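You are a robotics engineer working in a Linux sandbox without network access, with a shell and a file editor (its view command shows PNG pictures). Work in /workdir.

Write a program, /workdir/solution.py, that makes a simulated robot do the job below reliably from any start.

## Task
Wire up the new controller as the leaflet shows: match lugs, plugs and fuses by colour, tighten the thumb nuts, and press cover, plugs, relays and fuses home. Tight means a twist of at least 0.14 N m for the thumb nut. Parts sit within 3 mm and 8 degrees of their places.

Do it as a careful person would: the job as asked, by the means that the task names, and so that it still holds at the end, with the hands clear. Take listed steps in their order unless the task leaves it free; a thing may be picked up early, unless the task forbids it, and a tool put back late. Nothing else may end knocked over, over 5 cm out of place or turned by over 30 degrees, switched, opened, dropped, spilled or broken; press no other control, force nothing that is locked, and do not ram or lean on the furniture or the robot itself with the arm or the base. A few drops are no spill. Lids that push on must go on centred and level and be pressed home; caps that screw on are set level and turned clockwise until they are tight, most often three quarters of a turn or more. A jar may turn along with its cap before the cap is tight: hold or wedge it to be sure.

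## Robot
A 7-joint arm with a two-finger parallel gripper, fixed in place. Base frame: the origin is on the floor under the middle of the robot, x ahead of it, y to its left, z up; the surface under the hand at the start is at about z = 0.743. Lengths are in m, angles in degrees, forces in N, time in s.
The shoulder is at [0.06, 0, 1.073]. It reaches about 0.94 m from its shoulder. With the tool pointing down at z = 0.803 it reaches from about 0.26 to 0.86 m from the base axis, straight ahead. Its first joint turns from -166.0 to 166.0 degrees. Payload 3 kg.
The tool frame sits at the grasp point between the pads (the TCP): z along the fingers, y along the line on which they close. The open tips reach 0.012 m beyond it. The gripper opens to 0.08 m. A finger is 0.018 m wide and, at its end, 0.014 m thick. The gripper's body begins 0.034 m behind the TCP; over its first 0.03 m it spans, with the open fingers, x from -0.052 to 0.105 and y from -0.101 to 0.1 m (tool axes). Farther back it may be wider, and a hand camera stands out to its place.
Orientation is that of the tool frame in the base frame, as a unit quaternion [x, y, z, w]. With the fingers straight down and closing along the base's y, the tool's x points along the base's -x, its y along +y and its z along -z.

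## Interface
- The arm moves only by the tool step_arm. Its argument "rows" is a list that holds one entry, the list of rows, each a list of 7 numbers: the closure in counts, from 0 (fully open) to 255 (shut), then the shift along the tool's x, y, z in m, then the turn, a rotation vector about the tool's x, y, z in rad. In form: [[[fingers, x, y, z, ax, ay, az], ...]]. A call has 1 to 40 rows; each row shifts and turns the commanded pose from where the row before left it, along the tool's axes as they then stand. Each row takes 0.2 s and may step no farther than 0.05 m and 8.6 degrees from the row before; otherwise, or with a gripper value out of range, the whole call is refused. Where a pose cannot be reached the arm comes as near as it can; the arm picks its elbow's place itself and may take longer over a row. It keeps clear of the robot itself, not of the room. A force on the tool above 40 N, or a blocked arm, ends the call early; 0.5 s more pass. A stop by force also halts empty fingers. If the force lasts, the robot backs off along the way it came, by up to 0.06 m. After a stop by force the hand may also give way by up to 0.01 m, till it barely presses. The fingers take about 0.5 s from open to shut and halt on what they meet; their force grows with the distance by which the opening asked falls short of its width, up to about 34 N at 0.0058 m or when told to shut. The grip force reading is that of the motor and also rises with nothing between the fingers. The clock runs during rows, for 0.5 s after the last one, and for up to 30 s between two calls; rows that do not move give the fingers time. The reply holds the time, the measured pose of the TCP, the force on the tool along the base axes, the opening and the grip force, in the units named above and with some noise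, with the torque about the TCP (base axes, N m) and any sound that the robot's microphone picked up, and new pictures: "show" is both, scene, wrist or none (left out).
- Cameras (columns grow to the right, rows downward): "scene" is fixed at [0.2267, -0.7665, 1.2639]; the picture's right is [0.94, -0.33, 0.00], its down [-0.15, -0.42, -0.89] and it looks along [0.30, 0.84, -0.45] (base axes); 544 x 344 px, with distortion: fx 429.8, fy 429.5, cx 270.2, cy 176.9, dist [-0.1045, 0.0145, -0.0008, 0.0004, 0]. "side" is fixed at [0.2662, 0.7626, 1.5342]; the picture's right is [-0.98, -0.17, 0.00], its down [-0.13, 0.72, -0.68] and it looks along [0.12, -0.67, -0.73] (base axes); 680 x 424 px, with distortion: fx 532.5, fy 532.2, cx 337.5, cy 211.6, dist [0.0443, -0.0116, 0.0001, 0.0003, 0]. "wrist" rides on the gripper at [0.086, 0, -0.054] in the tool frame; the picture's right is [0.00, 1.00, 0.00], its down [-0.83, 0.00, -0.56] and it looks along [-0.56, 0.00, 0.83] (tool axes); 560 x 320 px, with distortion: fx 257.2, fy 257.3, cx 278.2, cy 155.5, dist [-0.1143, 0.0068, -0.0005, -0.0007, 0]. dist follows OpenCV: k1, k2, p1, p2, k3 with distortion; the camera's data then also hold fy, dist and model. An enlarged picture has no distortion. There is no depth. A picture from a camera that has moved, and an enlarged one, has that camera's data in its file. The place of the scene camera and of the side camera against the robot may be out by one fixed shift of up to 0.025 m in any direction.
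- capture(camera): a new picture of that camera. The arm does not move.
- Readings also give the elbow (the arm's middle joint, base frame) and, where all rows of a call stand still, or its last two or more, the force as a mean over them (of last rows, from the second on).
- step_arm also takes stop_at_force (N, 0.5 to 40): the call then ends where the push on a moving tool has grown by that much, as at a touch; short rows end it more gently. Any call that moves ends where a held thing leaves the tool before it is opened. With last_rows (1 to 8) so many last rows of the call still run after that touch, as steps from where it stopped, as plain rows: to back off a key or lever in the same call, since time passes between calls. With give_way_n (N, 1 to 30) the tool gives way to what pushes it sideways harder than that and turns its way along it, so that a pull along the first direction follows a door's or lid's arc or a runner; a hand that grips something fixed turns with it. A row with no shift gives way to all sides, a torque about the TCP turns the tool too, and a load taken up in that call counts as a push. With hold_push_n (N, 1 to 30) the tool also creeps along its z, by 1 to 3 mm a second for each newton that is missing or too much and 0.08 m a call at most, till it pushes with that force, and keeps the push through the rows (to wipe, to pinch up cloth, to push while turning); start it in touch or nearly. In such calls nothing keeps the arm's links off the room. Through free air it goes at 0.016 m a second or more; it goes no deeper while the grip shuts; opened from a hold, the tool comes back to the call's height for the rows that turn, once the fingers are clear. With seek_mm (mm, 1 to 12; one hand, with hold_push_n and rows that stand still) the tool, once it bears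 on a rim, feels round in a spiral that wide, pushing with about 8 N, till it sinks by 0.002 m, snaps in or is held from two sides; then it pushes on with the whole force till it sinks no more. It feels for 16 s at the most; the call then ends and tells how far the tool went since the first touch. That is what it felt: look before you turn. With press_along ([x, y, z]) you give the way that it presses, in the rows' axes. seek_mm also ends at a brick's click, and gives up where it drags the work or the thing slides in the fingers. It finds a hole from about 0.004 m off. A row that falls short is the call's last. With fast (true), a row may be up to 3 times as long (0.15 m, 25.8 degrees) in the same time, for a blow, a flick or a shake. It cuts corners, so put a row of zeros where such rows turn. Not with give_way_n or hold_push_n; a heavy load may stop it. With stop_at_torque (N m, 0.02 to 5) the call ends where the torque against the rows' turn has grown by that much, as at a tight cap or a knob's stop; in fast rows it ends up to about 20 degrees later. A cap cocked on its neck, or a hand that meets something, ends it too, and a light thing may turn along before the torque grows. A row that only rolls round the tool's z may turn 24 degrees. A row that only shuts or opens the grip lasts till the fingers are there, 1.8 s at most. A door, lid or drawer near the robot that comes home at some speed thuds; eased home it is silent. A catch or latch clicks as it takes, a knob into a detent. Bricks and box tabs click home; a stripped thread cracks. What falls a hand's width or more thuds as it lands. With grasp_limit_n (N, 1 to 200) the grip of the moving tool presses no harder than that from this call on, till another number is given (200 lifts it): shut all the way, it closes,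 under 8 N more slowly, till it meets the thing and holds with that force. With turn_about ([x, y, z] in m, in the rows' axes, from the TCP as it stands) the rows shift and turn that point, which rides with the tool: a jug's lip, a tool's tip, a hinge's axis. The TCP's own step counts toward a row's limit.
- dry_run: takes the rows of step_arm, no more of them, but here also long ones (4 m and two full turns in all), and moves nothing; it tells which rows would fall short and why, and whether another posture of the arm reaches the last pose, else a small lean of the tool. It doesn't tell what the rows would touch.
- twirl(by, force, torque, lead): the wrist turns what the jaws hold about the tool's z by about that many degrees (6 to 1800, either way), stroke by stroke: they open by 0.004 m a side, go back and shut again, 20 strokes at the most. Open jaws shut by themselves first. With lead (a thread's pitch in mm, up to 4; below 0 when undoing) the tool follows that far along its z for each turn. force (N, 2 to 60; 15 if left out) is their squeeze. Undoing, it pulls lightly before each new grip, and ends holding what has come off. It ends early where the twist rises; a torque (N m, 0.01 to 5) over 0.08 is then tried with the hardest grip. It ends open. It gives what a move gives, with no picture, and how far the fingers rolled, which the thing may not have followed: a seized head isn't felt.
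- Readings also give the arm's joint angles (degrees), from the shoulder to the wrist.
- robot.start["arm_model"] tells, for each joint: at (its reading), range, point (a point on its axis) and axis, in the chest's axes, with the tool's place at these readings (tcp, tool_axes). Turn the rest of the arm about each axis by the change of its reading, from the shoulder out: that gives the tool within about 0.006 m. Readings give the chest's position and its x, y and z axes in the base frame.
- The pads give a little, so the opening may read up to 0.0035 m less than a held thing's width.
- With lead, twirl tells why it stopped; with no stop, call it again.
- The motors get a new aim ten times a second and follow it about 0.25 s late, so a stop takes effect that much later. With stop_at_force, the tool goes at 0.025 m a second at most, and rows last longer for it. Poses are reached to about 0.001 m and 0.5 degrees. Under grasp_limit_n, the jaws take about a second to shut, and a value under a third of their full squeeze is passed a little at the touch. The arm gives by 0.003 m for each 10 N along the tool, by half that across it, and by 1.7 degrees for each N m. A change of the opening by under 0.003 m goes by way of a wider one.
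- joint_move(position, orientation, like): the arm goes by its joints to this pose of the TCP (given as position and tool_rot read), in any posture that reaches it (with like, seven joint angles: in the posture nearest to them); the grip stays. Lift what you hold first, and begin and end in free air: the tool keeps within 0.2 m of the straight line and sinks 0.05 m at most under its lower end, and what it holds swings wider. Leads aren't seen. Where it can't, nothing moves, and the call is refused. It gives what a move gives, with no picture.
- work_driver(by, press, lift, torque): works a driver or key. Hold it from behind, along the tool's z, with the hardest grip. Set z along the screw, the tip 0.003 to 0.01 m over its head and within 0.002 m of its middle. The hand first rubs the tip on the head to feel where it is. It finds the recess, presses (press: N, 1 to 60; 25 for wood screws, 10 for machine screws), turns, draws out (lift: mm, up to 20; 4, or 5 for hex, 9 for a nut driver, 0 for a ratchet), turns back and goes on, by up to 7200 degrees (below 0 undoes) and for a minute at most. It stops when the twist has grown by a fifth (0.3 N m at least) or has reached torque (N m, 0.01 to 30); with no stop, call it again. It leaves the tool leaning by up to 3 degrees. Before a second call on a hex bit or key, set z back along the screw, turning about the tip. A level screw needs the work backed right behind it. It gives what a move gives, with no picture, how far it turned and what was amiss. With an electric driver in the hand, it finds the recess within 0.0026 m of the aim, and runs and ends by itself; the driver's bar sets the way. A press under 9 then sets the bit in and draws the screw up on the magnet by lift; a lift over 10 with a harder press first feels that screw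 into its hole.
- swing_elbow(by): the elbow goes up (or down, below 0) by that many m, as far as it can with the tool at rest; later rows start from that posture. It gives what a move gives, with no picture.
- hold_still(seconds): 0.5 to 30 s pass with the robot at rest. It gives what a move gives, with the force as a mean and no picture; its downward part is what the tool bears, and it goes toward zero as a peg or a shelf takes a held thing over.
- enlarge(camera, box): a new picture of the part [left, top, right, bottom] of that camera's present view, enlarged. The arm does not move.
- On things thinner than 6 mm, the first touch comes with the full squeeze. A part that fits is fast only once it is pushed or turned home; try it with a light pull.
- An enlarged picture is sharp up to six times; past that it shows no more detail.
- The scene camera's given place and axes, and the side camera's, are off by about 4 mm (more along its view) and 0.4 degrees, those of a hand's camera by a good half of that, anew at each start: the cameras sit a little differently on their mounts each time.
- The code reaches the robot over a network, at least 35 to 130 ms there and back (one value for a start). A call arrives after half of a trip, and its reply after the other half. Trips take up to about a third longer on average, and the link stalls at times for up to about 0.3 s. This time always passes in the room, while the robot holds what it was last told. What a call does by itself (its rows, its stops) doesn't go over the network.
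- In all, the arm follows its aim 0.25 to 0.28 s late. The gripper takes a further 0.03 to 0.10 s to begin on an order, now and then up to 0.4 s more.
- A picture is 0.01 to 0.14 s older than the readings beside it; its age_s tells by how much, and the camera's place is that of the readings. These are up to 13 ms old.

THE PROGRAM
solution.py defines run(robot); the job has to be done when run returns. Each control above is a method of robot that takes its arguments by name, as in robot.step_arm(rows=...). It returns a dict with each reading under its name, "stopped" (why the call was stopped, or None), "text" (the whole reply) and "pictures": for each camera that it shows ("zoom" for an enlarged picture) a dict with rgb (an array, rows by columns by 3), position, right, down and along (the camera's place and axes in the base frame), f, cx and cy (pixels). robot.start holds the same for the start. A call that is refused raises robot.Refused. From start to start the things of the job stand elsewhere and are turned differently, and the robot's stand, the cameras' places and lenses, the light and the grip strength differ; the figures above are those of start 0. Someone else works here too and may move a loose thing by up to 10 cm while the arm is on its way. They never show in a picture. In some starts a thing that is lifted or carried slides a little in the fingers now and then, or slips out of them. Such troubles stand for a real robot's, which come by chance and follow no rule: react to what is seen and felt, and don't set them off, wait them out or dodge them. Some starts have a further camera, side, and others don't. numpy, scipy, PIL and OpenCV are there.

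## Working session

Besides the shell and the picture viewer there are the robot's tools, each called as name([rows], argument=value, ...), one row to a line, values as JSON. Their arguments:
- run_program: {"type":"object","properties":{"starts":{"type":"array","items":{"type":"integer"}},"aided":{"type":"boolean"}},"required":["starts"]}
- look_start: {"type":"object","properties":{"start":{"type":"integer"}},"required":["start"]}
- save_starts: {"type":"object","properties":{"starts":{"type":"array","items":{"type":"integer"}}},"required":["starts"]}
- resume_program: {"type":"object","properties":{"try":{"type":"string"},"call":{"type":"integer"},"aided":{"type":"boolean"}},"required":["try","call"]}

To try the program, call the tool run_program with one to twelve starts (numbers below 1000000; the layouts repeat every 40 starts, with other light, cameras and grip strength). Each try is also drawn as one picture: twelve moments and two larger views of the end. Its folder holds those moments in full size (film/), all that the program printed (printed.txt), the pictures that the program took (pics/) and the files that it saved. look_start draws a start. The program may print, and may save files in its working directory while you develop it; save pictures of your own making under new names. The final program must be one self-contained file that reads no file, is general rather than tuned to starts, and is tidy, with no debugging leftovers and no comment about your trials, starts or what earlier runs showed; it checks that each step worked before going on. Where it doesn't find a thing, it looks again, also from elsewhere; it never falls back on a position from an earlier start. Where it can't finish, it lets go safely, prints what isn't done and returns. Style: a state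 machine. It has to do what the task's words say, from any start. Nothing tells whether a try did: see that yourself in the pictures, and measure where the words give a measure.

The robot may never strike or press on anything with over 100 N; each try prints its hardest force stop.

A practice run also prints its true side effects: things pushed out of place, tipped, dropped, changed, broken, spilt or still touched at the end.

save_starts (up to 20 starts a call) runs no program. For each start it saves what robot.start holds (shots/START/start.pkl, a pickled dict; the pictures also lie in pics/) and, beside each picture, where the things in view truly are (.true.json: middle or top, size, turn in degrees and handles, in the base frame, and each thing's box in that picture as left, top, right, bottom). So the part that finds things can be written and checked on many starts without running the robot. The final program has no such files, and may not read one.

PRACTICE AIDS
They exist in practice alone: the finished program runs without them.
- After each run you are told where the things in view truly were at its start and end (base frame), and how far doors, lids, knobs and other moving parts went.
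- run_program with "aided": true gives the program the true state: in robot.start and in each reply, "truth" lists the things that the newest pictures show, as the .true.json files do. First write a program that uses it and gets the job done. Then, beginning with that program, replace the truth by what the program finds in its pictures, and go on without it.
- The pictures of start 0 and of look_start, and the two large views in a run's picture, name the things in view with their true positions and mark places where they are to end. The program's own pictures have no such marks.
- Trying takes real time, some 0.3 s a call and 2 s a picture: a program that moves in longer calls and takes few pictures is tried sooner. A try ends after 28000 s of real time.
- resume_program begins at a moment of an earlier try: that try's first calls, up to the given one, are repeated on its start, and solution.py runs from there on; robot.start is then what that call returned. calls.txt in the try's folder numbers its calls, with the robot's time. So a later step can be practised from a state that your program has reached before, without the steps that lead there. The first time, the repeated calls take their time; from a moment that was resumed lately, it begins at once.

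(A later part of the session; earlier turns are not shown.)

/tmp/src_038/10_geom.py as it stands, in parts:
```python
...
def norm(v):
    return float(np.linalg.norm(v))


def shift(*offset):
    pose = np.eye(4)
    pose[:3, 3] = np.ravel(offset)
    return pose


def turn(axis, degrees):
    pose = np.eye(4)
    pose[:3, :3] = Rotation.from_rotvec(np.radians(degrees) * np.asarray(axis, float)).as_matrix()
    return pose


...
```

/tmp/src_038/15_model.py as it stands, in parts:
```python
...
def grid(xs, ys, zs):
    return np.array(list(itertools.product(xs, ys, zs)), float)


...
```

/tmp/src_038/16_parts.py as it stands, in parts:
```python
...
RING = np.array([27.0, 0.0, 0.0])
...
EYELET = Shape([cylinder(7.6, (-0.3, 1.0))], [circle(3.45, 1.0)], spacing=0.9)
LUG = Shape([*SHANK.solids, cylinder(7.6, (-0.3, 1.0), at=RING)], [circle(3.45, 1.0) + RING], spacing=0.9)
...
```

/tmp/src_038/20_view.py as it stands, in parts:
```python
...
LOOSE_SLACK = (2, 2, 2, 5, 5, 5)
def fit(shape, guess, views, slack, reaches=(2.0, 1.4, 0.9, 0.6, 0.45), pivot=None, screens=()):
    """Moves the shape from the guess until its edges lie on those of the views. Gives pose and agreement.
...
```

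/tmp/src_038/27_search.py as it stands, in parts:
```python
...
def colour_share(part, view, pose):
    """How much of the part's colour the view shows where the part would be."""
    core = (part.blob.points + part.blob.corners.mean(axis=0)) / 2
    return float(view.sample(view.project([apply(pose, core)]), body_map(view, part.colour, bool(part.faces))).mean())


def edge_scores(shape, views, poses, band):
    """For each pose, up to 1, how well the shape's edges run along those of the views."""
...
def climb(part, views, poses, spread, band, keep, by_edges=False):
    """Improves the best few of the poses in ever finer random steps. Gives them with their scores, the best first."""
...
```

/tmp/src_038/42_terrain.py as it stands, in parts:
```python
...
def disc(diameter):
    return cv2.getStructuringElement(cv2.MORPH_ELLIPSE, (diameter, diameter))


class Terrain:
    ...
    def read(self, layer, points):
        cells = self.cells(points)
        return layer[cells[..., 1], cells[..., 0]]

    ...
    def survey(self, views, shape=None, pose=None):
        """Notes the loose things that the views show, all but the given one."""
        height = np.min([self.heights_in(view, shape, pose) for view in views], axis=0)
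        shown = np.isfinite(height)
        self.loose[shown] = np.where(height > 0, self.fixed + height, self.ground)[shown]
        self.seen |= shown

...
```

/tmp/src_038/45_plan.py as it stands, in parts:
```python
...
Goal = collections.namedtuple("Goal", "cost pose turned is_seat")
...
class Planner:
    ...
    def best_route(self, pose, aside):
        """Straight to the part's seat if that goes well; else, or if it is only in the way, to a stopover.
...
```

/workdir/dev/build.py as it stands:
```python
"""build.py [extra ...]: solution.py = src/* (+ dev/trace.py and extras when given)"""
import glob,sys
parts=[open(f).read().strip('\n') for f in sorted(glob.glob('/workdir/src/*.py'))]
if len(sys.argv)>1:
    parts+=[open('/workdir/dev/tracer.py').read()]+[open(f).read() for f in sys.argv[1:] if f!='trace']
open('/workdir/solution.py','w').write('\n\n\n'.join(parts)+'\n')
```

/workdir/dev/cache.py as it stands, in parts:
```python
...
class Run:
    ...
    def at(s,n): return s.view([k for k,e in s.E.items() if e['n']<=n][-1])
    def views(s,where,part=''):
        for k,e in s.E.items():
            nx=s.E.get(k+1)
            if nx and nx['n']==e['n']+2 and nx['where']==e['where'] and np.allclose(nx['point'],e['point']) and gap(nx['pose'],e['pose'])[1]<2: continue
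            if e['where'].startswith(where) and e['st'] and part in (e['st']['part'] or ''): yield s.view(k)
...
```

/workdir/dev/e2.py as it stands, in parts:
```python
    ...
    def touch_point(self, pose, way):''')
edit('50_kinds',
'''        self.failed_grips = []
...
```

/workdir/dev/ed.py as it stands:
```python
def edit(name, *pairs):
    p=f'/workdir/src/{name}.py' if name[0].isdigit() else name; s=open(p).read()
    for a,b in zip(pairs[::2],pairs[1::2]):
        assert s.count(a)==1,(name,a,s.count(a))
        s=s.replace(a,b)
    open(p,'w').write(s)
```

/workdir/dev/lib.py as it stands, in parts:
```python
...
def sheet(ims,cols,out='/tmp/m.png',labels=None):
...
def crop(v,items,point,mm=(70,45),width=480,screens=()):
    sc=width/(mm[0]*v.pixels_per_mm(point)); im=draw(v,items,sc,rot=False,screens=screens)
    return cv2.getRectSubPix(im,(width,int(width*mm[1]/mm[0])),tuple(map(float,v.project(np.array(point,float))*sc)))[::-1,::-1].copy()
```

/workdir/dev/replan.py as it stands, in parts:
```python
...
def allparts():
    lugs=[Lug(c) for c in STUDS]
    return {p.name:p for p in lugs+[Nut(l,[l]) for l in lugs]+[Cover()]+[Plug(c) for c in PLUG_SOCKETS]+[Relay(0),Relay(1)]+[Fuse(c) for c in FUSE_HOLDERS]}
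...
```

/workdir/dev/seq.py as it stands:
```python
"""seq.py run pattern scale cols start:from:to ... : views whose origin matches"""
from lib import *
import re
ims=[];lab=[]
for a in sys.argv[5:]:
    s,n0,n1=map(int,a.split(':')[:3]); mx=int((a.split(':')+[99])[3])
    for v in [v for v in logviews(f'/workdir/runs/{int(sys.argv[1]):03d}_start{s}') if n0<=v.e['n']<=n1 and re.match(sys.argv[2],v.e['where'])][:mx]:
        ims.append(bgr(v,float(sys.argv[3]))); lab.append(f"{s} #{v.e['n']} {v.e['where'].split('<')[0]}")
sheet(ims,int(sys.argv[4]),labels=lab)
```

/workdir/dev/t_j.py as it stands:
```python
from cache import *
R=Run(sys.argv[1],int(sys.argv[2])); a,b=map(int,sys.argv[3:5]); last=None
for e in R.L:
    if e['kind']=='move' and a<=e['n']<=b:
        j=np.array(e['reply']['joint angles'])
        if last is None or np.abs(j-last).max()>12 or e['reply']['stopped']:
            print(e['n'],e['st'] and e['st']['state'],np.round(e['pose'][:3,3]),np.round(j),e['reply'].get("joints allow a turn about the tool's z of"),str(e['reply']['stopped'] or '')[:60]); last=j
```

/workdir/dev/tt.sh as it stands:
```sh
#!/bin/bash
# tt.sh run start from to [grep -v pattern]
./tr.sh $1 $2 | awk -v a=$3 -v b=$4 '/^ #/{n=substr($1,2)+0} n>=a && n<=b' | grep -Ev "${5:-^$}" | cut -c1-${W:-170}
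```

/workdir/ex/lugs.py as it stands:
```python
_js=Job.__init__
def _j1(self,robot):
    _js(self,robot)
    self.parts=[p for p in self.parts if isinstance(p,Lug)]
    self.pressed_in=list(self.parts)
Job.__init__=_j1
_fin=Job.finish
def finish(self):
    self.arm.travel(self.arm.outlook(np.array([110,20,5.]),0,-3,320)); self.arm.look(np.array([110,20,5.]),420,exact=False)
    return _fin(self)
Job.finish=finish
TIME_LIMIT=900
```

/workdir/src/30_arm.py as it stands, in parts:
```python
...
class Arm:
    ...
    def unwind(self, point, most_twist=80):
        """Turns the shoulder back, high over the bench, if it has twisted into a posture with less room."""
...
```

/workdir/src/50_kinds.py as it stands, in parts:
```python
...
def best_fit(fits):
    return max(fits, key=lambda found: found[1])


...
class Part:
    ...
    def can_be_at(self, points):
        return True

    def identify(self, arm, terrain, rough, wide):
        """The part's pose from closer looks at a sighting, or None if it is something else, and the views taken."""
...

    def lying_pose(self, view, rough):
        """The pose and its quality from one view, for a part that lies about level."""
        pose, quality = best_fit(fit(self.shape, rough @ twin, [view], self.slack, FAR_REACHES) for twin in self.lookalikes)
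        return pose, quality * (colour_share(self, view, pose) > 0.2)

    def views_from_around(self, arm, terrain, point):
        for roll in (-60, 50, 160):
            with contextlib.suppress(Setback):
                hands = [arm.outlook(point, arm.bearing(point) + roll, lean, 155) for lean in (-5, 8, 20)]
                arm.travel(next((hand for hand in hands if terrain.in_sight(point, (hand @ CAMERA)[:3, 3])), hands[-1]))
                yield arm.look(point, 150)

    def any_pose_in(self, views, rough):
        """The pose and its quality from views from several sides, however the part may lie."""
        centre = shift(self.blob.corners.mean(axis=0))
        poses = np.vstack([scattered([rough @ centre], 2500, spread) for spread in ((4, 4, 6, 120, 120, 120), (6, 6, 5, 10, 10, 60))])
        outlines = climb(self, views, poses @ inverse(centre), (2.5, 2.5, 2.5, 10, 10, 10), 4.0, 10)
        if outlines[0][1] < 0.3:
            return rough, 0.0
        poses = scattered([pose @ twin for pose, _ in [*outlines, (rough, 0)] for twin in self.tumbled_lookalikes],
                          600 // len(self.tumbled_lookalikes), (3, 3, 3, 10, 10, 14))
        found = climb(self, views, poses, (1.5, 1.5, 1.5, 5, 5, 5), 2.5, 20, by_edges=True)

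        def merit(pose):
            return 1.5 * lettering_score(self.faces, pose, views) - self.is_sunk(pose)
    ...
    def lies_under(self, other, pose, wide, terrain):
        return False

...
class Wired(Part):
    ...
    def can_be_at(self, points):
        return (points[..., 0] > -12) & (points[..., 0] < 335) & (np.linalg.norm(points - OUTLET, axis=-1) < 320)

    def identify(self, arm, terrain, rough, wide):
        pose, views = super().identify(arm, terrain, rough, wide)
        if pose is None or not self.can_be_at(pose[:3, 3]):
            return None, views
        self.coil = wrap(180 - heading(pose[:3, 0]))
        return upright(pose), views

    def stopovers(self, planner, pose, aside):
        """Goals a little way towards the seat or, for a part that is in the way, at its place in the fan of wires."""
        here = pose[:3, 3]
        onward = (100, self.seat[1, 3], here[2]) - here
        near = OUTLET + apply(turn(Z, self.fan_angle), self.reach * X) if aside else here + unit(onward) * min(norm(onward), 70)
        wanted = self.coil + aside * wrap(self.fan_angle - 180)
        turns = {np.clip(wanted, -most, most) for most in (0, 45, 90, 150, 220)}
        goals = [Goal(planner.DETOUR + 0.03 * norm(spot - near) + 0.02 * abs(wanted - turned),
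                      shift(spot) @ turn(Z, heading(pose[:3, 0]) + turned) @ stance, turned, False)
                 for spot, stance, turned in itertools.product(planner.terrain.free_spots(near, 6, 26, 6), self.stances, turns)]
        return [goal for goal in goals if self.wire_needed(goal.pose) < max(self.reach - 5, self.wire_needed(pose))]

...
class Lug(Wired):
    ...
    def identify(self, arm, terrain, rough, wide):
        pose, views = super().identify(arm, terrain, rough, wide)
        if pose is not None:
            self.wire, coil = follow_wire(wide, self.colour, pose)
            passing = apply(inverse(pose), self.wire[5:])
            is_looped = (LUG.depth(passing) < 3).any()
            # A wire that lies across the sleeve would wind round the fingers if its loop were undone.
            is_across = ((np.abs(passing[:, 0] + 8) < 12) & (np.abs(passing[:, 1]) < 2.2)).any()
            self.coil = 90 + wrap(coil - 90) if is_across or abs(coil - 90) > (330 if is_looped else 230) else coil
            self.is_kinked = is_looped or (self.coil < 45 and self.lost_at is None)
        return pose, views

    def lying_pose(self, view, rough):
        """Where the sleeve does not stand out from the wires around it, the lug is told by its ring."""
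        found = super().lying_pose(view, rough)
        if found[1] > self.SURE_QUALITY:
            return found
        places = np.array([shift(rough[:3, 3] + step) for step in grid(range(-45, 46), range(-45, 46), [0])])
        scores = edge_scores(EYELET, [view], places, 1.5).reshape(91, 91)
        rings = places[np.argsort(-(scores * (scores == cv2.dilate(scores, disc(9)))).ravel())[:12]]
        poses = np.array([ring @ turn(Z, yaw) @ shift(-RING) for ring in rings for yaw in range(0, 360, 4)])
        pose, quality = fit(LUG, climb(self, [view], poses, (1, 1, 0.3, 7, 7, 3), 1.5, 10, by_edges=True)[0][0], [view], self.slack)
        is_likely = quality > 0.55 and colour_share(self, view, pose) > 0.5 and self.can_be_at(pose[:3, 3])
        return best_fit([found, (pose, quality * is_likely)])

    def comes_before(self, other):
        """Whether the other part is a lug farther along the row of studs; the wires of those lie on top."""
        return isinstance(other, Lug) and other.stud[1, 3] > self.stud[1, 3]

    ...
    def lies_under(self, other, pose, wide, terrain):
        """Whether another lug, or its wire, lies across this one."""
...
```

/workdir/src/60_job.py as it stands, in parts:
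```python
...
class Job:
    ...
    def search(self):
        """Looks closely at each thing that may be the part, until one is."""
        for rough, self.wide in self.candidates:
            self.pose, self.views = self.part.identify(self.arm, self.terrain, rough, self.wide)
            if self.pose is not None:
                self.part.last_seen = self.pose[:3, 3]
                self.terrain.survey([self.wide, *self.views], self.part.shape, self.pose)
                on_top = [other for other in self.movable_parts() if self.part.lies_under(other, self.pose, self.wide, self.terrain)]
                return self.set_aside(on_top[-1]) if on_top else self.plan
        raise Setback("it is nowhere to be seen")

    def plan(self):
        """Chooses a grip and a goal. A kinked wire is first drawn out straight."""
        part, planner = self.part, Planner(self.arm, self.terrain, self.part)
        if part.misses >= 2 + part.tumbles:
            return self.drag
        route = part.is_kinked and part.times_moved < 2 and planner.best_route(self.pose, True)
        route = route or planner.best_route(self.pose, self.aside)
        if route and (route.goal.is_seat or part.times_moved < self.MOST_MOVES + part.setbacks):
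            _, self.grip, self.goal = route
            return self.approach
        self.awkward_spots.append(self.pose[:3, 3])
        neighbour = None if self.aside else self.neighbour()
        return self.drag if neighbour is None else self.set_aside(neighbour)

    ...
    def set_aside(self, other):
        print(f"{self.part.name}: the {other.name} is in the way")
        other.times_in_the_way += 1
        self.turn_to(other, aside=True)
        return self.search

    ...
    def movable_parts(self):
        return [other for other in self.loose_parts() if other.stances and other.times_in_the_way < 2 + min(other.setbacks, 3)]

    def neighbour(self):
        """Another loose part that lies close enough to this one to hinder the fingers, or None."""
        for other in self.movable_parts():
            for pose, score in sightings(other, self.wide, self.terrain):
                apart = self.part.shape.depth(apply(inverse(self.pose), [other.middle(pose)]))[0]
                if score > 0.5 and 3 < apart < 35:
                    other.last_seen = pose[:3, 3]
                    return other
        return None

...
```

View /tmp/m.png

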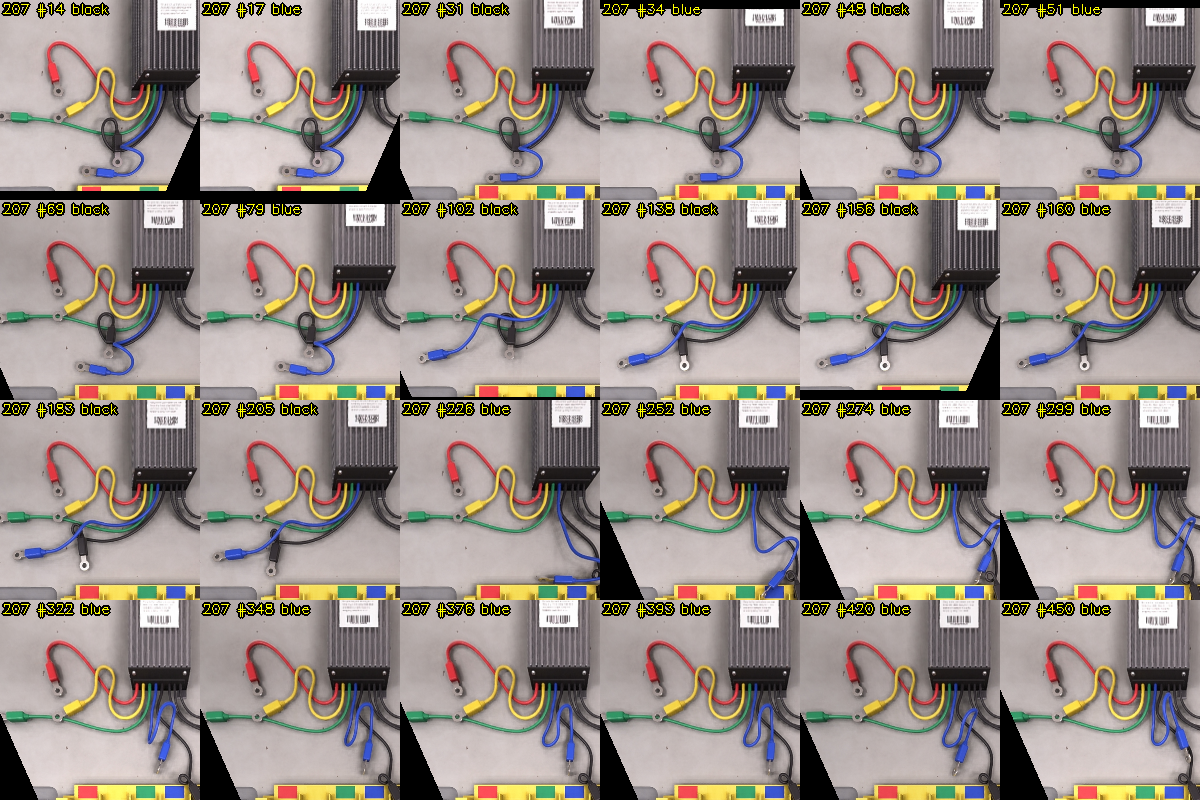

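```bash
cd /workdir/dev && python seq.py 38 'identify|approach|pose_in_hand' 0.5 4 207:100:225:16; grep -E "^==|route" ../runs/038_start207/trace.txt | awk '/after call (10|11|12|13|14|15|16|17|18|19|20|21|22|23|24|25|26|27|28|29|30|31)[0-9],/{p=1} /after call 32[0-9],/{p=0} p' | grep -E "plan|route" | cut -c1-110
```

```text
== plan black lug (after call 116, cpu 47)
   route cost 25.6 w15/27 y-20 l5 m53 -> [92. 96.  6.] y39 l0 m44 coil 366
== plan black lug (after call 120, cpu 47)
   route cost 23.6 w15/25 y-5 l8 m58 -> [92. 96.  6.] y39 l0 m44 coil 366
== plan blue lug (after call 165, cpu 65)
   route cost 12.0 w11/21 y99 l8 m49 -> [ 87. 171.   6.] y112 l-0 m47 coil 80
== plan black lug (after call 186, cpu 69)
   route cost 16.2 w11/23 y2 l-8 m33 -> [ 82. 111.   6.] y5 l-0 m45 coil -5
== plan black lug (after call 207, cpu 74)
   route cost 12.9 w11/21 y-12 l-1 m46 -> seat y-0 l0 m45 coil 12
== plan blue lug (after call 233, cpu 84)
   route cost 22.2 w11/35 y41 l15 m56 -> [ 89. -37.  38.] y176 l40 m18 coil 94
== plan blue lug (after call 257, cpu 90)
   route cost 19.7 w11/19 y-38 l6 m51 -> [ 91. -36.  38.] y-0 l40 m34 coil 39
== plan blue lug (after call 279, cpu 96)
   route cost 23.3 w11/35 y21 l-1 m45 -> [ 95. -24.  38.] y-0 l-40 m33 coil 25
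== plan blue lug (after call 304, cpu 101)
   route cost 21.6 w11/28 y-3 l-2 m44 -> [ 95. -19.  38.] y-19 l-40 m33 coil 19
```

View /tmp/m.png

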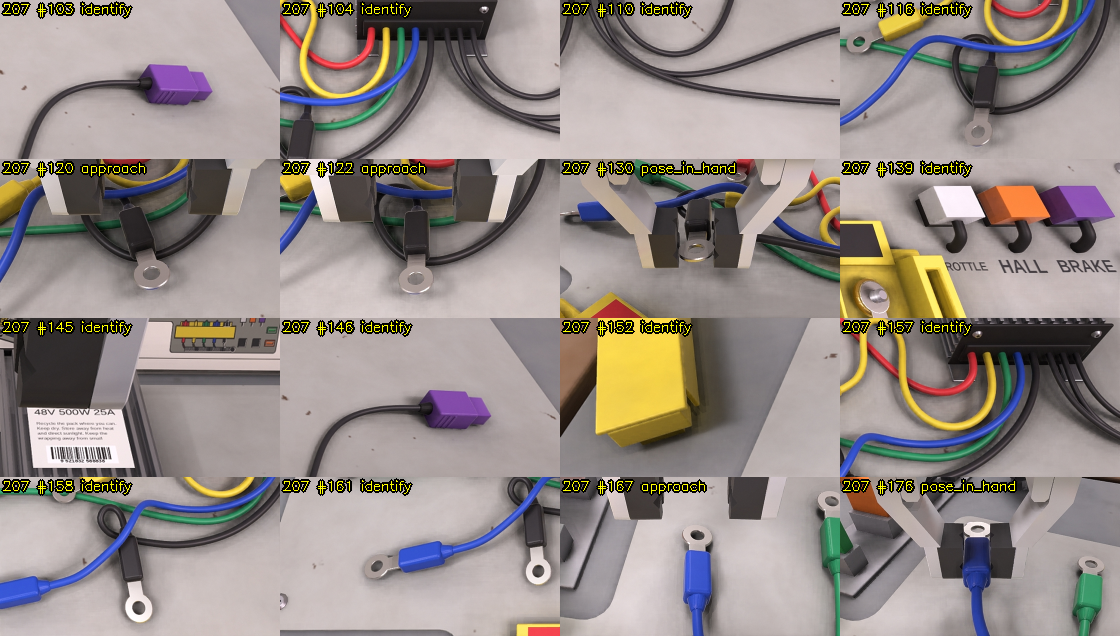

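```bash
cd /workdir/runs && for d in 02[89]_* 03*; do n=$(grep -cE "route cost.* 38\.\]" $d/trace.txt 2>/dev/null); [ "$n" != "0" ] && echo -n "$d:$n "; done; echo; grep -E "route cost.*coil (-?[2-9][0-9][0-9]|-1[0-9][0-9])" 03[3-8]*/trace.txt | sed 's/trace.txt: *route//' | cut -c1-130 | awk -F/ '{k=$1; c[k]++; if (c[k]<4) print}' | head -50; cat ../dev/t_plan.py
```

```text
036_start162:4 036_start167:3 038_start202:2 038_start207:10 038_start219:1 
035_start153/ cost 21.7 w11/22 y4 l6 m59 -> [279. 164.   5.] y61 l0 m42 coil 206
035_start153/ cost 17.2 w15/19 y-23 l6 m55 -> [279. 164.   6.] y61 l0 m35 coil 203
036_start157/ cost 25.2 w11/30 y167 l-0 m46 -> [234. 142.   6.] y-98 l-0 m11 coil -122
036_start161/ cost 15.5 w11/20 y-101 l10 m19 -> seat y180 l10 m21 coil 281
036_start162/ cost 26.6 w15/26 y9 l20 m59 -> [123. 145.   6.] y168 l-0 m56 coil 342
036_start162/ cost 28.5 w11/22 y19 l-0 m52 -> [122. 149.  38.] y169 l-40 m50 coil 341
036_start162/ cost 22.1 w11/27 y-38 l-26 m17 -> [110.  60.  38.] y161 l-40 m48 coil 239
036_start167/ cost 28.7 w11/30 y-42 l-11 m38 -> [127.  89.   6.] y153 l-0 m50 coil 357
036_start167/ cost 28.1 w11/30 y-42 l-15 m28 -> [ 89. 122.   6.] y223 l-10 m5 coil 357
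036_start167/ cost 26.3 w15/24 y16 l15 m42 -> [92.  6.  6.] y91 l0 m47 coil 359
036_start190/ cost 27.6 w11/20 y-64 l-0 m50 -> [105.  81.   5.] y129 l0 m53 coil 244
038_start201/ cost 15.5 w11/20 y-102 l10 m17 -> seat y180 l10 m21 coil 282
038_start207/ cost 25.6 w15/27 y-20 l5 m53 -> [92. 96.  6.] y39 l0 m44 coil 366
038_start207/ cost 23.6 w15/25 y-5 l8 m58 -> [92. 96.  6.] y39 l0 m44 coil 366
038_start219/ cost 20.7 w11/20 y153 l0 m51 -> [117. 184.   6.] y-67 l-0 m29 coil -153
038_start230/ cost 29.0 w11/20 y-65 l-0 m50 -> [104.  81.   6.] y129 l-0 m53 coil 245
038_start233/ cost 24.2 w11/21 y-26 l7 m57 -> [279. 164.   6.] y61 l-0 m40 coil 207
038_start233/ cost 18.1 w11/20 y-23 l7 m55 -> [279. 164.   6.] y61 l0 m38 coil 203
"""t_plan.py run start:call ... : what the planner saw at the plan state at/before the call"""
from cache import *
def restore(R,st):
    P=allparts()
    for k,p in P.items(): p.__dict__.update(st['parts'].get(k,{}))
    part=P[st['part']]; T=Terrain(); T.furnish([P[k] for k in st['done'] if k!=st['part']],part.lost_at)
    return P,part,T
if __name__=='__main__':
  ims=[];lab=[]
  for a in sys.argv[2:]:
    s,n=map(int,a.split(':')); R=Run(sys.argv[1],s); st=[e for e in R.states('plan') if e['n']<=n][-1]
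    P,part,T=restore(R,st); pose=st['partpose']; wide=R.view(st['wide']); close=[R.view(k) for k in st['views']]
    T.seen[:]=True; T.survey([wide,*close],part.shape,pose); arm=R.arm(); pl=Planner(arm,T,part); r=pl.best_route(pose,st['aside'])
    print(a,st['n'],part.name,np.round(pose[:3,3]),'x',np.round(pose[:3,0],2),'z',np.round(pose[:3,2],2),len(pl.grips(pose)),describe(arm,r))
    c=pose[:3,3]; t=terrain_pic(T,c,70,200); p=top_pic(wide,c,70,200)
    if r: mark(t,c,r[1],70); mark(p,c,r[1],70)
    way=pl.way_out(pose); h=pl.touch_point(pose,way); print('  way',way.round(2),h is not None and (h[:3,3].round(),round(arm.attitude(h)[1])), 'spots',T.free_spots(CLEARING,2,38,3))
    if not r and h is not None: mark(p,c,Grip(0,h,0,0,0,1,0),70)
    ims.append(np.hstack([p,t,crop(close[-1],[(part.shape,pose)],c,(80,80),200)])); lab.append(a)
  sheet(ims,2,labels=lab)
```

```bash
cd /workdir/dev && python - <<'EOF'
from ed import edit
edit('50_kinds','''        poses = np.array([ring @ turn(Z, yaw) @ shift(-RING) for ring in rings for yaw in range(0, 360, 4)])
        pose, quality = fit(LUG, climb(self, [view], poses, (1, 1, 0.3, 7, 7, 3), 1.5, 10, by_edges=True)[0][0], [view], self.slack)
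''','''        poses = [ring @ turn(Z, yaw) @ shift(-RING) for ring in rings for yaw in range(0, 360, 4)]
        poses = np.array([rough] + [pose @ shift(RING) @ turn(Y, pitch) @ shift(-RING) for pose in poses
                                    if colour_share(self, view, pose) > 0.4 for pitch in (-20, 0, 20)])
        pose, quality = fit(LUG, climb(self, [view], poses, (1, 1, 0.3, 7, 7, 3), 1.5, 10, by_edges=True)[0][0], [view], self.slack)
''','''            self.is_kinked = is_looped or (self.coil < 45 and self.lost_at is None)
''','''            is_bent = is_looped or (self.coil < 45 and self.lost_at is None)
            self.is_kinked = (is_bent and self.times_moved < 2) or pose[2, 2] < 0.6
''','''        goals = [Goal(planner.DETOUR + 0.03 * norm(spot - near) + 0.02 * abs(wanted - turned),
''','''        goals = [Goal(planner.DETOUR + 0.03 * norm(spot - near) + np.interp(abs(wanted - turned), (0, 120, 420), (0, 2.4, 24)),
''')
edit('60_job','''        route = part.is_kinked and part.times_moved < 2 and planner.best_route(self.pose, True)
        route = route or planner.best_route(self.pose, self.aside)
''','''        route = (part.is_kinked and planner.best_route(self.pose, True)) or planner.best_route(self.pose, self.aside)
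''','''            if self.pose is not None:
                self.part.last_seen = self.pose[:3, 3]
                self.terrain.survey([self.wide, *self.views], self.part.shape, self.pose)
                on_top = [other for other in self.movable_parts() if self.part.lies_under(other, self.pose, self.wide, self.terrain)]
                return self.set_aside(on_top[-1]) if on_top else self.plan
''','''            if self.pose is not None:
                rough, self.part.last_seen = self.pose, self.pose[:3, 3]
                self.terrain.survey([self.wide, *self.views], self.part.shape, self.pose)
            for other in self.movable_parts()[::-1]:
                if self.part.lies_under(other, rough, self.wide, self.terrain):
                    return self.set_aside(other)
            if self.pose is not None:
                return self.plan
''','''                if score > 0.5 and 3 < apart < 35:
''','''                if score > 0.5 and 3 < apart < 35 and other.identify(self.arm, self.terrain, pose, self.wide)[0] is not None:
''')
EOF
cd .. && python dev/build.py ex/lugs.py && cd dev && cat > t_tilt.py <<'EOF'
from cache import *
import time
R=Run(38,202); P=allparts(); p=P['green lug']; ims=[]
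for n in (60,66,90,96):
    v=R.at(n); c=v.e['point']; rough=shift(c)@turn(Z,170); t=time.time()
    pose,q=p.lying_pose(v,rough); print(n,np.round(pose[:3,3],1),np.round(pose[:3,0],2),np.round(pose[:3,2],2),round(q,2),round(time.time()-t,1))
    ims.append(crop(v,[(LUG,pose)],pose[:3,3],(90,90),220))
    vs=[R.at(n+2),R.at(n+4)]
    pose,q=p.any_pose_in(vs,pose); print('   ',np.round(pose[:3,3],1),np.round(pose[:3,0],2),np.round(pose[:3,2],2),round(q,2),round(time.time()-t,1))
    ims+=[crop(w,[(LUG,pose)],pose[:3,3],(90,90),220) for w in vs]
sheet(ims,6)
EOF
python t_tilt.py
```

```text
60 [148.4 109.1   5.5] [-0.99  0.14  0.02] [0.02 0.04 1.  ] 0.29 0.6
    [137.6 112.2  13.6] [-0.4   0.37  0.84] [ 0.01  0.92 -0.4 ] 0.0 2.3
66 [128.7 109.7  15.4] [-0.73  0.07 -0.67] [-0.67  0.05  0.74] 0.58 0.5
    [119.8 102.3  12. ] [-0.01  0.77  0.63] [-0.99  0.1  -0.13] 0.3 2.4
90 [127.6 109.4   5. ] [-0.98  0.21  0.05] [-0.05 -0.42  0.9 ] 0.73 0.5
    [120.7 100.8  12.4] [-0.07  0.72  0.69] [ 0.5  -0.57  0.65] 0.25 2.3
96 [120.1 104.3   5.5] [ 0.98 -0.17  0.02] [-0.02  0.01  1.  ] 0.21 0.5
    [119.5 101.8  12.9] [0.02 0.84 0.54] [ 0.98 -0.12  0.15] 0.32 2.4
```

View /tmp/m.png

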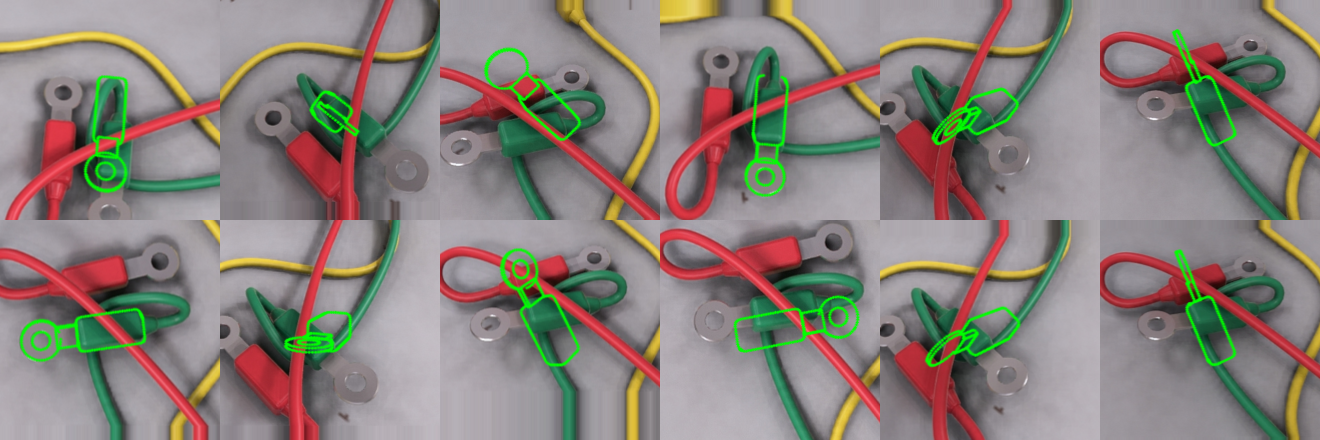

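```bash
cd /workdir/dev && python - <<'EOF'
from ed import edit
import re
s=open('../src/50_kinds.py').read()
a=s.index('''    def lying_pose(self, view, rough):
        """Where the sleeve'''); b=s.index('    def comes_before')
s=s[:a]+'''    def lying_pose(self, view, rough):
        found = super().lying_pose(view, rough)
        return found if found[1] > self.SURE_QUALITY else best_fit([found, self.pose_by_ring([view], rough, [5.5], [0])])

    def any_pose_in(self, views, rough):
        found = super().any_pose_in(views, rough)
        return best_fit([found, self.pose_by_ring(views, rough, range(2, 16, 3), (-20, 0, 20))])

    def pose_by_ring(self, views, rough, heights, tilts):
        """Where the sleeve does not stand out from the wires around it, the lug is told by its ring."""
        xs, ys = rough[:2, 3, None] + np.arange(-50, 51, 1.25)
        places = np.array([[shift(place) for place in grid(xs, ys, [height])] for height in heights])
        scores = np.array([edge_scores(EYELET, views, level, 1.5) for level in places])
        best = scores.max(axis=0).reshape(len(xs), -1)
        peaks = np.argsort(-(best * (best == cv2.dilate(best, disc(7)))).ravel())[:12]
        rings = [ring @ turn(Z, yaw) for ring in places[scores.argmax(axis=0)[peaks], peaks] for yaw in range(0, 360, 4)]
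        poses = [ring @ turn(Y, pitch) @ turn(X, roll) @ shift(-RING) for ring in rings
                 if colour_share(self, views[0], ring @ shift(-RING)) > 0.4 for pitch, roll in itertools.product(tilts, tilts)]
        guess, _ = climb(self, views, np.array([rough, *poses]), (1, 1, 0.3 * len(tilts), 7, 7, 3), 1.5, 10, by_edges=True)[0]
        pose, quality = fit(LUG, guess, views, LOOSE_SLACK if len(views) > 1 else self.slack)
        is_likely = quality > 0.55 and colour_share(self, views[0], pose) > 0.5 and self.can_be_at(pose[:3, 3])
        return pose, quality * is_likely

'''+s[b:]
open('../src/50_kinds.py','w').write(s)
EOF
cd .. && python dev/build.py ex/lugs.py && cd dev && python t_tilt.py; python t_plan.py 38 207:116 207:120 207:233 207:257; python t_tilt.py >/dev/null
```

```text
60 [148.4 109.1   5.5] [-0.99  0.14  0.02] [0.02 0.04 1.  ] 0.29 0.5
    [137.6 112.2  13.6] [-0.4   0.37  0.84] [ 0.01  0.92 -0.4 ] 0.0 4.5
66 [122.4 100.    5.5] [ 1.   -0.05 -0.02] [0.02 0.   1.  ] 0.24 0.5
    [119.9 102.3   8.5] [-0.06 -0.99 -0.13] [-0.98  0.08 -0.17] 0.41 4.5
90 [127.5 109.3   5.5] [-0.98  0.2   0.06] [0.1  0.19 0.98] 0.76 0.5
    [120.7 101.5   9.3] [0.01 0.85 0.52] [-0.11 -0.52  0.85] 0.32 4.4
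96 [120.1 104.3   5.5] [ 0.98 -0.17  0.02] [-0.02  0.01  1.  ] 0.21 0.5
    [121.7 107.4   5. ] [ 0.12 -0.41 -0.9 ] [ 0.95 -0.2   0.22] 0.0 4.6
207:116 116 black lug [113.  52.   5.] x [-0.99  0.1   0.08] z [0.1  0.17 0.98] 8 cost 24.5 w11/32 y25 l-15 m30 -> [92. 24.  6.] y214 l-20 m8
  way [0. 1. 0.] (array([113.,  49.,  24.]), 0) spots [array([ 92., 281.,  -3.]), array([ 92., 220.,   0.])]
207:120 120 black lug [111.  51.  10.] x [-0.99  0.1   0.14] z [0.15 0.1  0.98] 11 cost 22.9 w11/21 y-5 l8 m60 -> [ 89. -26.   5.] y144 l0 m48
  way [-0.38 -0.92  0.  ] (array([111.,  54.,  29.]), 0) spots [array([ 92., 281.,  -3.]), array([ 92., 220.,   0.])]
207:233 233 blue lug [ 47. -22.  10.] x [ 0.07  0.99 -0.08] z [-0.99  0.08  0.11] 0 cost 22.2 w11/35 y41 l15 m56 -> [ 89. -37.  38.] y176 l40 m18
  way [1. 0. 0.] (array([ 44., -22.,  29.]), 0) spots [array([ 75., 193.,   0.]), array([ 93., 281.,  -3.])]
207:257 257 blue lug [ 44. -45.  19.] x [-0.77  0.63  0.11] z [-0.61 -0.78  0.16] 2 cost 19.7 w11/19 y-38 l6 m51 -> [ 91. -35.  38.] y-0 l40 m34
  way [1. 0. 0.] (array([ 41., -45.,  38.]), 0) spots [array([ 73., 190.,   0.]), array([111., 281.,  -3.])]
```

View /tmp/m.png

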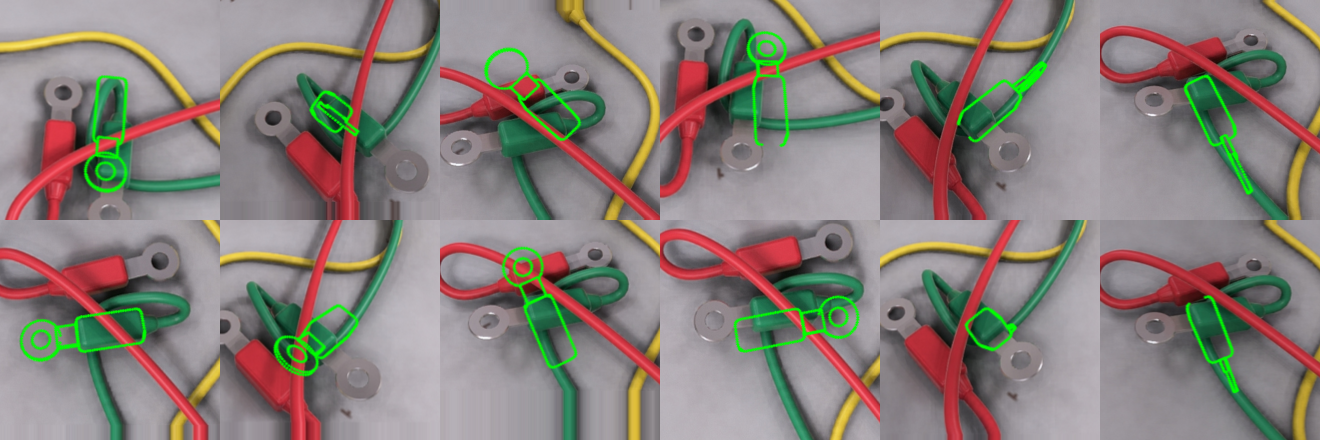

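```bash
cd /workdir/dev && cat > t_tilt2.py <<'EOF'
from cache import *
import time
R=Run(38,202); P=allparts(); p=P['green lug']; ims=[]
for n in (60,66):
    v=R.at(n); c=v.e['point']; rough=shift(c)@turn(Z,170); t=time.time()
    views=[R.at(n+2),R.at(n+4)]; heights=range(2,22,3); tilts=(-20,0,20); self=p
    xs, ys = rough[:2, 3, None] + np.arange(-50, 51, 1.25)
    places = np.array([[shift(place) for place in grid(xs, ys, [height])] for height in heights])
    scores = np.array([edge_scores(EYELET, views, level, 1.5) for level in places])
    best = scores.max(axis=0).reshape(len(xs), -1)
    peaks = np.argsort(-(best * (best == cv2.dilate(best, disc(7)))).ravel())[:12]
    print([(places[scores.argmax(axis=0)[k],k][:3,3].round().tolist(),round(best.ravel()[k],2)) for k in peaks])
    rings = [ring @ turn(Z, yaw) for ring in places[scores.argmax(axis=0)[peaks], peaks] for yaw in range(0, 360, 4)]
    poses = [ring @ turn(Y, pitch) @ turn(X, roll) @ shift(-RING) for ring in rings
             if colour_share(self, views[0], ring @ shift(-RING)) > 0.4 for pitch, roll in itertools.product(tilts, tilts)]
    print(len(poses))
    guess, _ = climb(self, views, np.array([rough, *poses]), (1, 1, 0.3 * len(tilts), 7, 7, 3), 1.5, 10, by_edges=True)[0]
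    pose, q = fit(LUG, guess, views, LOOSE_SLACK)
    print('   ',np.round(pose[:3,3],1),np.round(pose[:3,0],2),np.round(pose[:3,2],2),round(q,2),[colour_share(p,w,pose) for w in views])
    ims+=[crop(w,[(LUG,pose)],pose[:3,3],(90,90),220) for w in views]
sheet(ims,6)
EOF
python t_tilt2.py
```

```text
[([156.0, 127.0, 5.0], np.float64(0.5)), ([146.0, 103.0, 20.0], np.float64(0.48)), ([134.0, 129.0, 8.0], np.float64(0.48)), ([101.0, 113.0, 14.0], np.float64(0.47)), ([131.0, 121.0, 20.0], np.float64(0.46)), ([154.0, 112.0, 2.0], np.float64(0.42)), ([149.0, 83.0, 20.0], np.float64(0.39)), ([138.0, 109.0, 11.0], np.float64(0.39)), ([120.0, 112.0, 14.0], np.float64(0.38)), ([125.0, 94.0, 8.0], np.float64(0.37)), ([178.0, 159.0, 5.0], np.float64(0.36)), ([143.0, 64.0, 2.0], np.float64(0.35))]
765
    [127.6 107.5  11. ] [-0.97  0.22  0.11] [0.13 0.06 0.99] 0.53 [0.6300299167633057, 0.6046472191810608]
[([145.0, 102.0, 20.0], np.float64(0.52)), ([156.0, 127.0, 5.0], np.float64(0.47)), ([101.0, 114.0, 14.0], np.float64(0.46)), ([151.0, 112.0, 5.0], np.float64(0.45)), ([135.0, 129.0, 8.0], np.float64(0.41)), ([129.0, 120.0, 20.0], np.float64(0.4)), ([147.0, 84.0, 20.0], np.float64(0.39)), ([135.0, 109.0, 17.0], np.float64(0.39)), ([122.0, 111.0, 14.0], np.float64(0.38)), ([117.0, 110.0, 17.0], np.float64(0.37)), ([159.0, 72.0, 2.0], np.float64(0.37)), ([127.0, 70.0, 2.0], np.float64(0.36))]
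693
    [127.4 108.8   9. ] [-0.96  0.18  0.19] [0.22 0.12 0.97] 0.69 [0.5888894200325012, 0.7882114052772522]
```

```bash
cd /workdir/dev && python - <<'EOF'
from ed import edit
edit('50_kinds','range(2, 16, 3), (-20, 0, 20))','range(2, 21, 3), (-15, 0, 15))',
'''        guess, _ = climb(self, views, np.array([rough, *poses]), (1, 1, 0.3 * len(tilts), 7, 7, 3), 1.5, 10, by_edges=True)[0]
        pose, quality = fit(LUG, guess, views, LOOSE_SLACK if len(views) > 1 else self.slack)
        is_likely = quality > 0.55 and colour_share(self, views[0], pose) > 0.5 and self.can_be_at(pose[:3, 3])
        return pose, quality * is_likely
''','''        guesses = climb(self, views, np.array([rough, *poses]), (1, 1, 0.3 * len(tilts), 7, 7, 3), 1.5, 16, by_edges=True)
        fits = [fit(LUG, guess, views, LOOSE_SLACK if len(views) > 1 else self.slack) for guess, _ in guesses[:5]]
        return best_fit((pose, quality * (quality > 0.55 and colour_share(self, views[0], pose) > 0.5 and self.can_be_at(pose[:3, 3])))
                        for pose, quality in fits)
''')
EOF
cd .. && python dev/build.py ex/lugs.py && cd dev && python t_tilt.py; cat ../ex/lugs.py; for a in "218 140 150" "218 388 395" "218 911 917" "201 820 826"; do set -- $a; W=200 ./tt.sh 38 $1 $2 $3 'fit|view' | grep -B1 SHORT | head -4; python t_j.py 38 $1 $2 $3 | cut -c1-100; done
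```

```text
60 [148.4 109.1   5.5] [-0.99  0.14  0.02] [0.02 0.04 1.  ] 0.29 0.7
    [127.6 108.7   9. ] [-0.97  0.18  0.19] [0.21 0.12 0.97] 0.67 5.8
66 [133.5 107.8   5. ] [-0.98  0.15 -0.12] [-0.12  0.04  0.99] 0.55 0.7
    [127.4 108.8   8.9] [-0.96  0.17  0.21] [0.23 0.11 0.97] 0.67 6.0
90 [127.5 109.3   5.5] [-0.98  0.2   0.09] [0.13 0.18 0.97] 0.77 0.6
    [127.4 108.7   9. ] [-0.96  0.18  0.19] [0.22 0.12 0.97] 0.66 5.7
96 [120.1 104.3   5.5] [ 0.98 -0.17  0.02] [-0.02  0.01  1.  ] 0.21 0.6
    [127.5 108.7   8.8] [-0.96  0.17  0.21] [0.23 0.11 0.97] 0.68 5.5
_js=Job.__init__
def _j1(self,robot):
    _js(self,robot)
    self.parts=[p for p in self.parts if isinstance(p,Lug)]
    self.pressed_in=list(self.parts)
Job.__init__=_j1
_fin=Job.finish
def finish(self):
    self.arm.travel(self.arm.outlook(np.array([110,20,5.]),0,-3,320)); self.arm.look(np.array([110,20,5.]),420,exact=False)
    return _fin(self)
Job.finish=finish
TIME_LIMIT=900
== approach thumb nut on the black stud (after call 145, cpu 35)
 #146 t273 travel<approach p[-70.1 217.7 94.3] y213 l0 d[0. 0. 0.] F[-0.5 -0.2 -0.5] w29.1/0 SHORT row 31: joint 4, 7 at its end; short by 0.037 m and 0.0 degrees)
 #147 t274 travel<approach p[-71.5 218. 93.4] y213 l0 d[0. 0. 0.] F[0.5 -0.8 -1. ] w29.1/0 SHORT row 1: joint 4, 7 at its end; short by 0.041 m and 0.0 degrees)
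141 review [ 54. -83. 109.] [-122.   14.   52.  143.  -24.   42.   -5.] [130.0, -230.0] 
143 search [-33. 199. 246.] [-81. -45.  53. 155.  37.  74. -13.] [150.0, -220.0] 
146 approach [-70. 218.  94.] [ -58.  -12.   49.  174.   32.   16. -208.] [350.0, 0.0] 
== approach thumb nut on the green stud (after call 391, cpu 60)
 #392 t679 travel<approach p[-76.7 216.2 95.9] y193 l1 d[0. 0. 0.] F[-0.4 -0.7 0.8] w29.2/0 SHORT row 23: the arm would meet the robot's body; short by 0.031 m and 0.0 degrees)
 #393 t680 travel<approach p[-76.4 216.3 96. ] y193 l1 d[0. 0. 0.] F[-0.7 -0.1 0.7] w29.2/0 SHORT row 1: the arm would meet the robot's body; short by 0.041 m and 0.0 degrees)
388 search [-69. 194.  91.] [-14.  -8. -11. 171.  10.  25.  23.] [100.0, -270.0] 
390 search [-87. 230.  93.] [ -9.  -8.  -7. 171. -15.  26. -21.] [150.0, -190.0] 
392 approach [-77. 216.  96.] [  31.  -17.  -66.  173.  -52.   20. -133.] [250.0, 0.0] 
395 recover [-75. 217. 127.] [  24.  -29.  -60.  174.  -52.   32. -133.] [250.0, -30.0] 
 #913 t1568 travel<carry p[108.7 199.7 86.5] y0 l1 d[-1.3 -0.3 1.6] F[-0.4 0.3 0.3] w28.7/22 
 #914 t1572 travel<carry p[106.9 -104. 81.6] y-0 l1 d[0. 0. 0.] F[-0. 0.4 0.1] w28.7/22 SHORT row 16: joint 1, 2 at its end; short by 0.005 m and 0.0 degrees)
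 #915 t1573 travel<carry p[106.7 -104.5 81.9] y-0 l1 d[0. 0. 0.] F[-0.9 -0.2 -1.7] w28.7/21 SHORT row 1: joint 1, 2 at its end; short by 0.026 m and 0.0 degrees)
--
911 pick_up [ -7. 263.  33.] [-114.  -47.  115.  151.   84.   41.  -27.] [140.0, -200.0] 
913 carry [109. 200.  87.] [-132.  -47.  108.  140.   68.   48.  -31.] [150.0, -200.0] 
914 carry [ 107. -104.   82.] [-164.  -99.   94.  134.   99.   93.  -73.] [190.0, -130.0] 
 #821 t1464 let_go<install p[-39.4 -157.8 39.1] y-0 l1 d[0. 0. 0.] F[-0.1 0.2 0.1] w34.7/0 
 #822 t1465 let_go<install p[-39.7 -158.2 64.2] y-0 l1 d[0. 0. 0.] F[-0.5 -0.2 -0.3] w34.7/0 SHORT row 4: joint 4 at its end; short by 0.007 m and 0.0 degrees)
== check relay 1 (after call 822, cpu 80)
 #823 t1466 travel<look_at_seat p[-39.2 -158.5 65.1] y-0 l1 d[0. 0. 0.] F[-0.7 -0.3 0.4] w34.7/0 SHORT row 1: joint 4 at its end; short by 0.027 m and 0.0 degrees)
820 put_in [ -39. -158.   39.] [-32.  10.  -1. 170. -43.  -1.  10.] [190.0, -240.0] 
822 put_in [ -40. -158.   64.] [-68.   2.  42. 174. -14.   4. -12.] [130.0, -40.0] 
826 recover [ -38. -159.   99.] [-68. -14.  59. 172.  41.  18. -48.] [190.0, -170.0] 
```

```bash
cd /workdir/dev && python - <<'EOF'
from ed import edit
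edit('30_arm','def unwind(self, point, most_twist=80):','def unwind(self, point):','< most_twist:','< 50:')
edit('60_job',', most_twist=45)',')')
EOF
cd .. && python dev/build.py ex/lugs.py && cd dev; W=150 ./tt.sh 38 202 1205 1228 'fit|view|settle' | head -24;  python t_plan.py 38 202:1215 202:1275 219:945 211:803
```

```text
 #1205 t2253 travel<look_around p[215. -201.1 239.6] y0 l26 d[0.2 -1.2 0.8] F[-0.3 0.1 0.1] w49.1/0 
 #1208 t2254 look<identify p[215.1 -200.8 239.8] y0 l26 d[0.3 -0.8 1. ] F[0.1 -0.1 0.3] w49.1/0 
== plan white plug (after call 1209, cpu 294)
 route cost 5.2 w20/24 y66 l0 m54 -> seat y-0 l-0 m47 coil -66
== approach white plug (after call 1209, cpu 294)
 #1210 t2258 travel<approach p[127.3 -242. 66.4] y66 l0 d[0.3 0.6 2.6] F[0.1 -0.4 0. ] w24.6/0 
== pick_up white plug (after call 1211, cpu 294)
 #1214 t2262 touch<reach_down p[126.2 -243.3 25.4] y66 l0 d[0. 0. 0.] F[-1.4 -0.1 1.5] w24.3/0 stop 5: force
 #1215 t2263 reach_down<pick_up p[126.3 -243.3 26.3] y66 l0 d[0.1 0. 0.3] F[0.1 -0.6 0.2] w24.1/0 
 #1216 t2264 reach_down<pick_up p[126.2 -242.9 31.4] y66 l0 d[0. 0.4 -0.2] F[0.4 -0.1 0.3] w24.1/0 
 #1220 t2268 touch<reach_down p[125.2 -242. 25.6] y66 l0 d[0. 0. 0.] F[-0.6 0.6 2.2] w24.1/0 stop 5: force
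 #1221 t2269 reach_down<pick_up p[125.3 -241.8 25.6] y66 l0 d[0.1 0.2 -0.6] F[0.4 0.2 0.6] w24.2/0 
 #1222 t2270 reach_down<pick_up p[125.6 -242.1 31.7] y66 l0 d[0.4 -0.1 0.1] F[0.8 0.9 -0.2] w24.2/0 
 #1225 t2273 touch<reach_down p[128.2 -243.3 25.4] y66 l0 d[0. 0. 0.] F[-0.3 -0. 1.5] w24.2/0 stop 6: force
 #1226 t2274 reach_down<pick_up p[128.2 -243.3 25.4] y66 l0 d[0. -0. -0.6] F[-0.1 -0.1 0.9] w24.2/0 
white plug: the fingers meet something beside it
== recover white plug (after call 1226, cpu 294)
 #1227 t2275 let_go<let_go_safely p[128.2 -243.3 25.4] y66 l0 d[0. -0. -0.6] F[-0.2 0.2 0.9] w24.2/0 
 #1228 t2276 let_go<let_go_safely p[128. -243.2 55.7] y66 l0 d[-0.2 0. -0.3] F[0.1 -0.1 0.1] w24.2/0 
202:1215 1209 white plug [ 127. -244.    6.] x [-0.41 -0.91  0.  ] z [ 0.01 -0.    1.  ] 30 cost 5.2 w20/24 y66 l0 m54 -> seat y-0 l-0 m47
  way [-0.92 -0.38  0.  ] (array([ 127., -250.,   25.]), 0) spots [array([120., 190.,   0.]), array([119., 140.,   0.])]
202:1275 1273 white plug [ 126. -244.    7.] x [-0.4  -0.92  0.  ] z [-0.  0.  1.] 30 cost 13.1 w20/24 y66 l0 m54 -> seat y-0 l0 m47
  way [-0.38 -0.92  0.  ] (array([ 123., -247.,   25.]), 0) spots [array([120., 190.,   0.]), array([169., 180.,   0.])]
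219:945 938 green fuse [ 52. 178.   4.] x [ 0.94  0.35 -0.01] z [-0.35  0.94  0.02] 102 cost 8.5 w29/38 y110 l49 m27 -> seat y180 l-40 m16
  way [0. 1. 0.] (array([ 52., 175.,  21.]), 0) spots [array([120., 190.,   0.]), array([169., 180.,   0.])]
211:803 801 green fuse [ -7. 144.   4.] x [ 0.5  -0.87 -0.  ] z [0.87 0.5  0.02] 0 None
  way [-1.  0.  0.] (array([ -4., 144.,  20.]), 0) spots [array([120., 190.,   0.]), array([169., 180.,   0.])]
```

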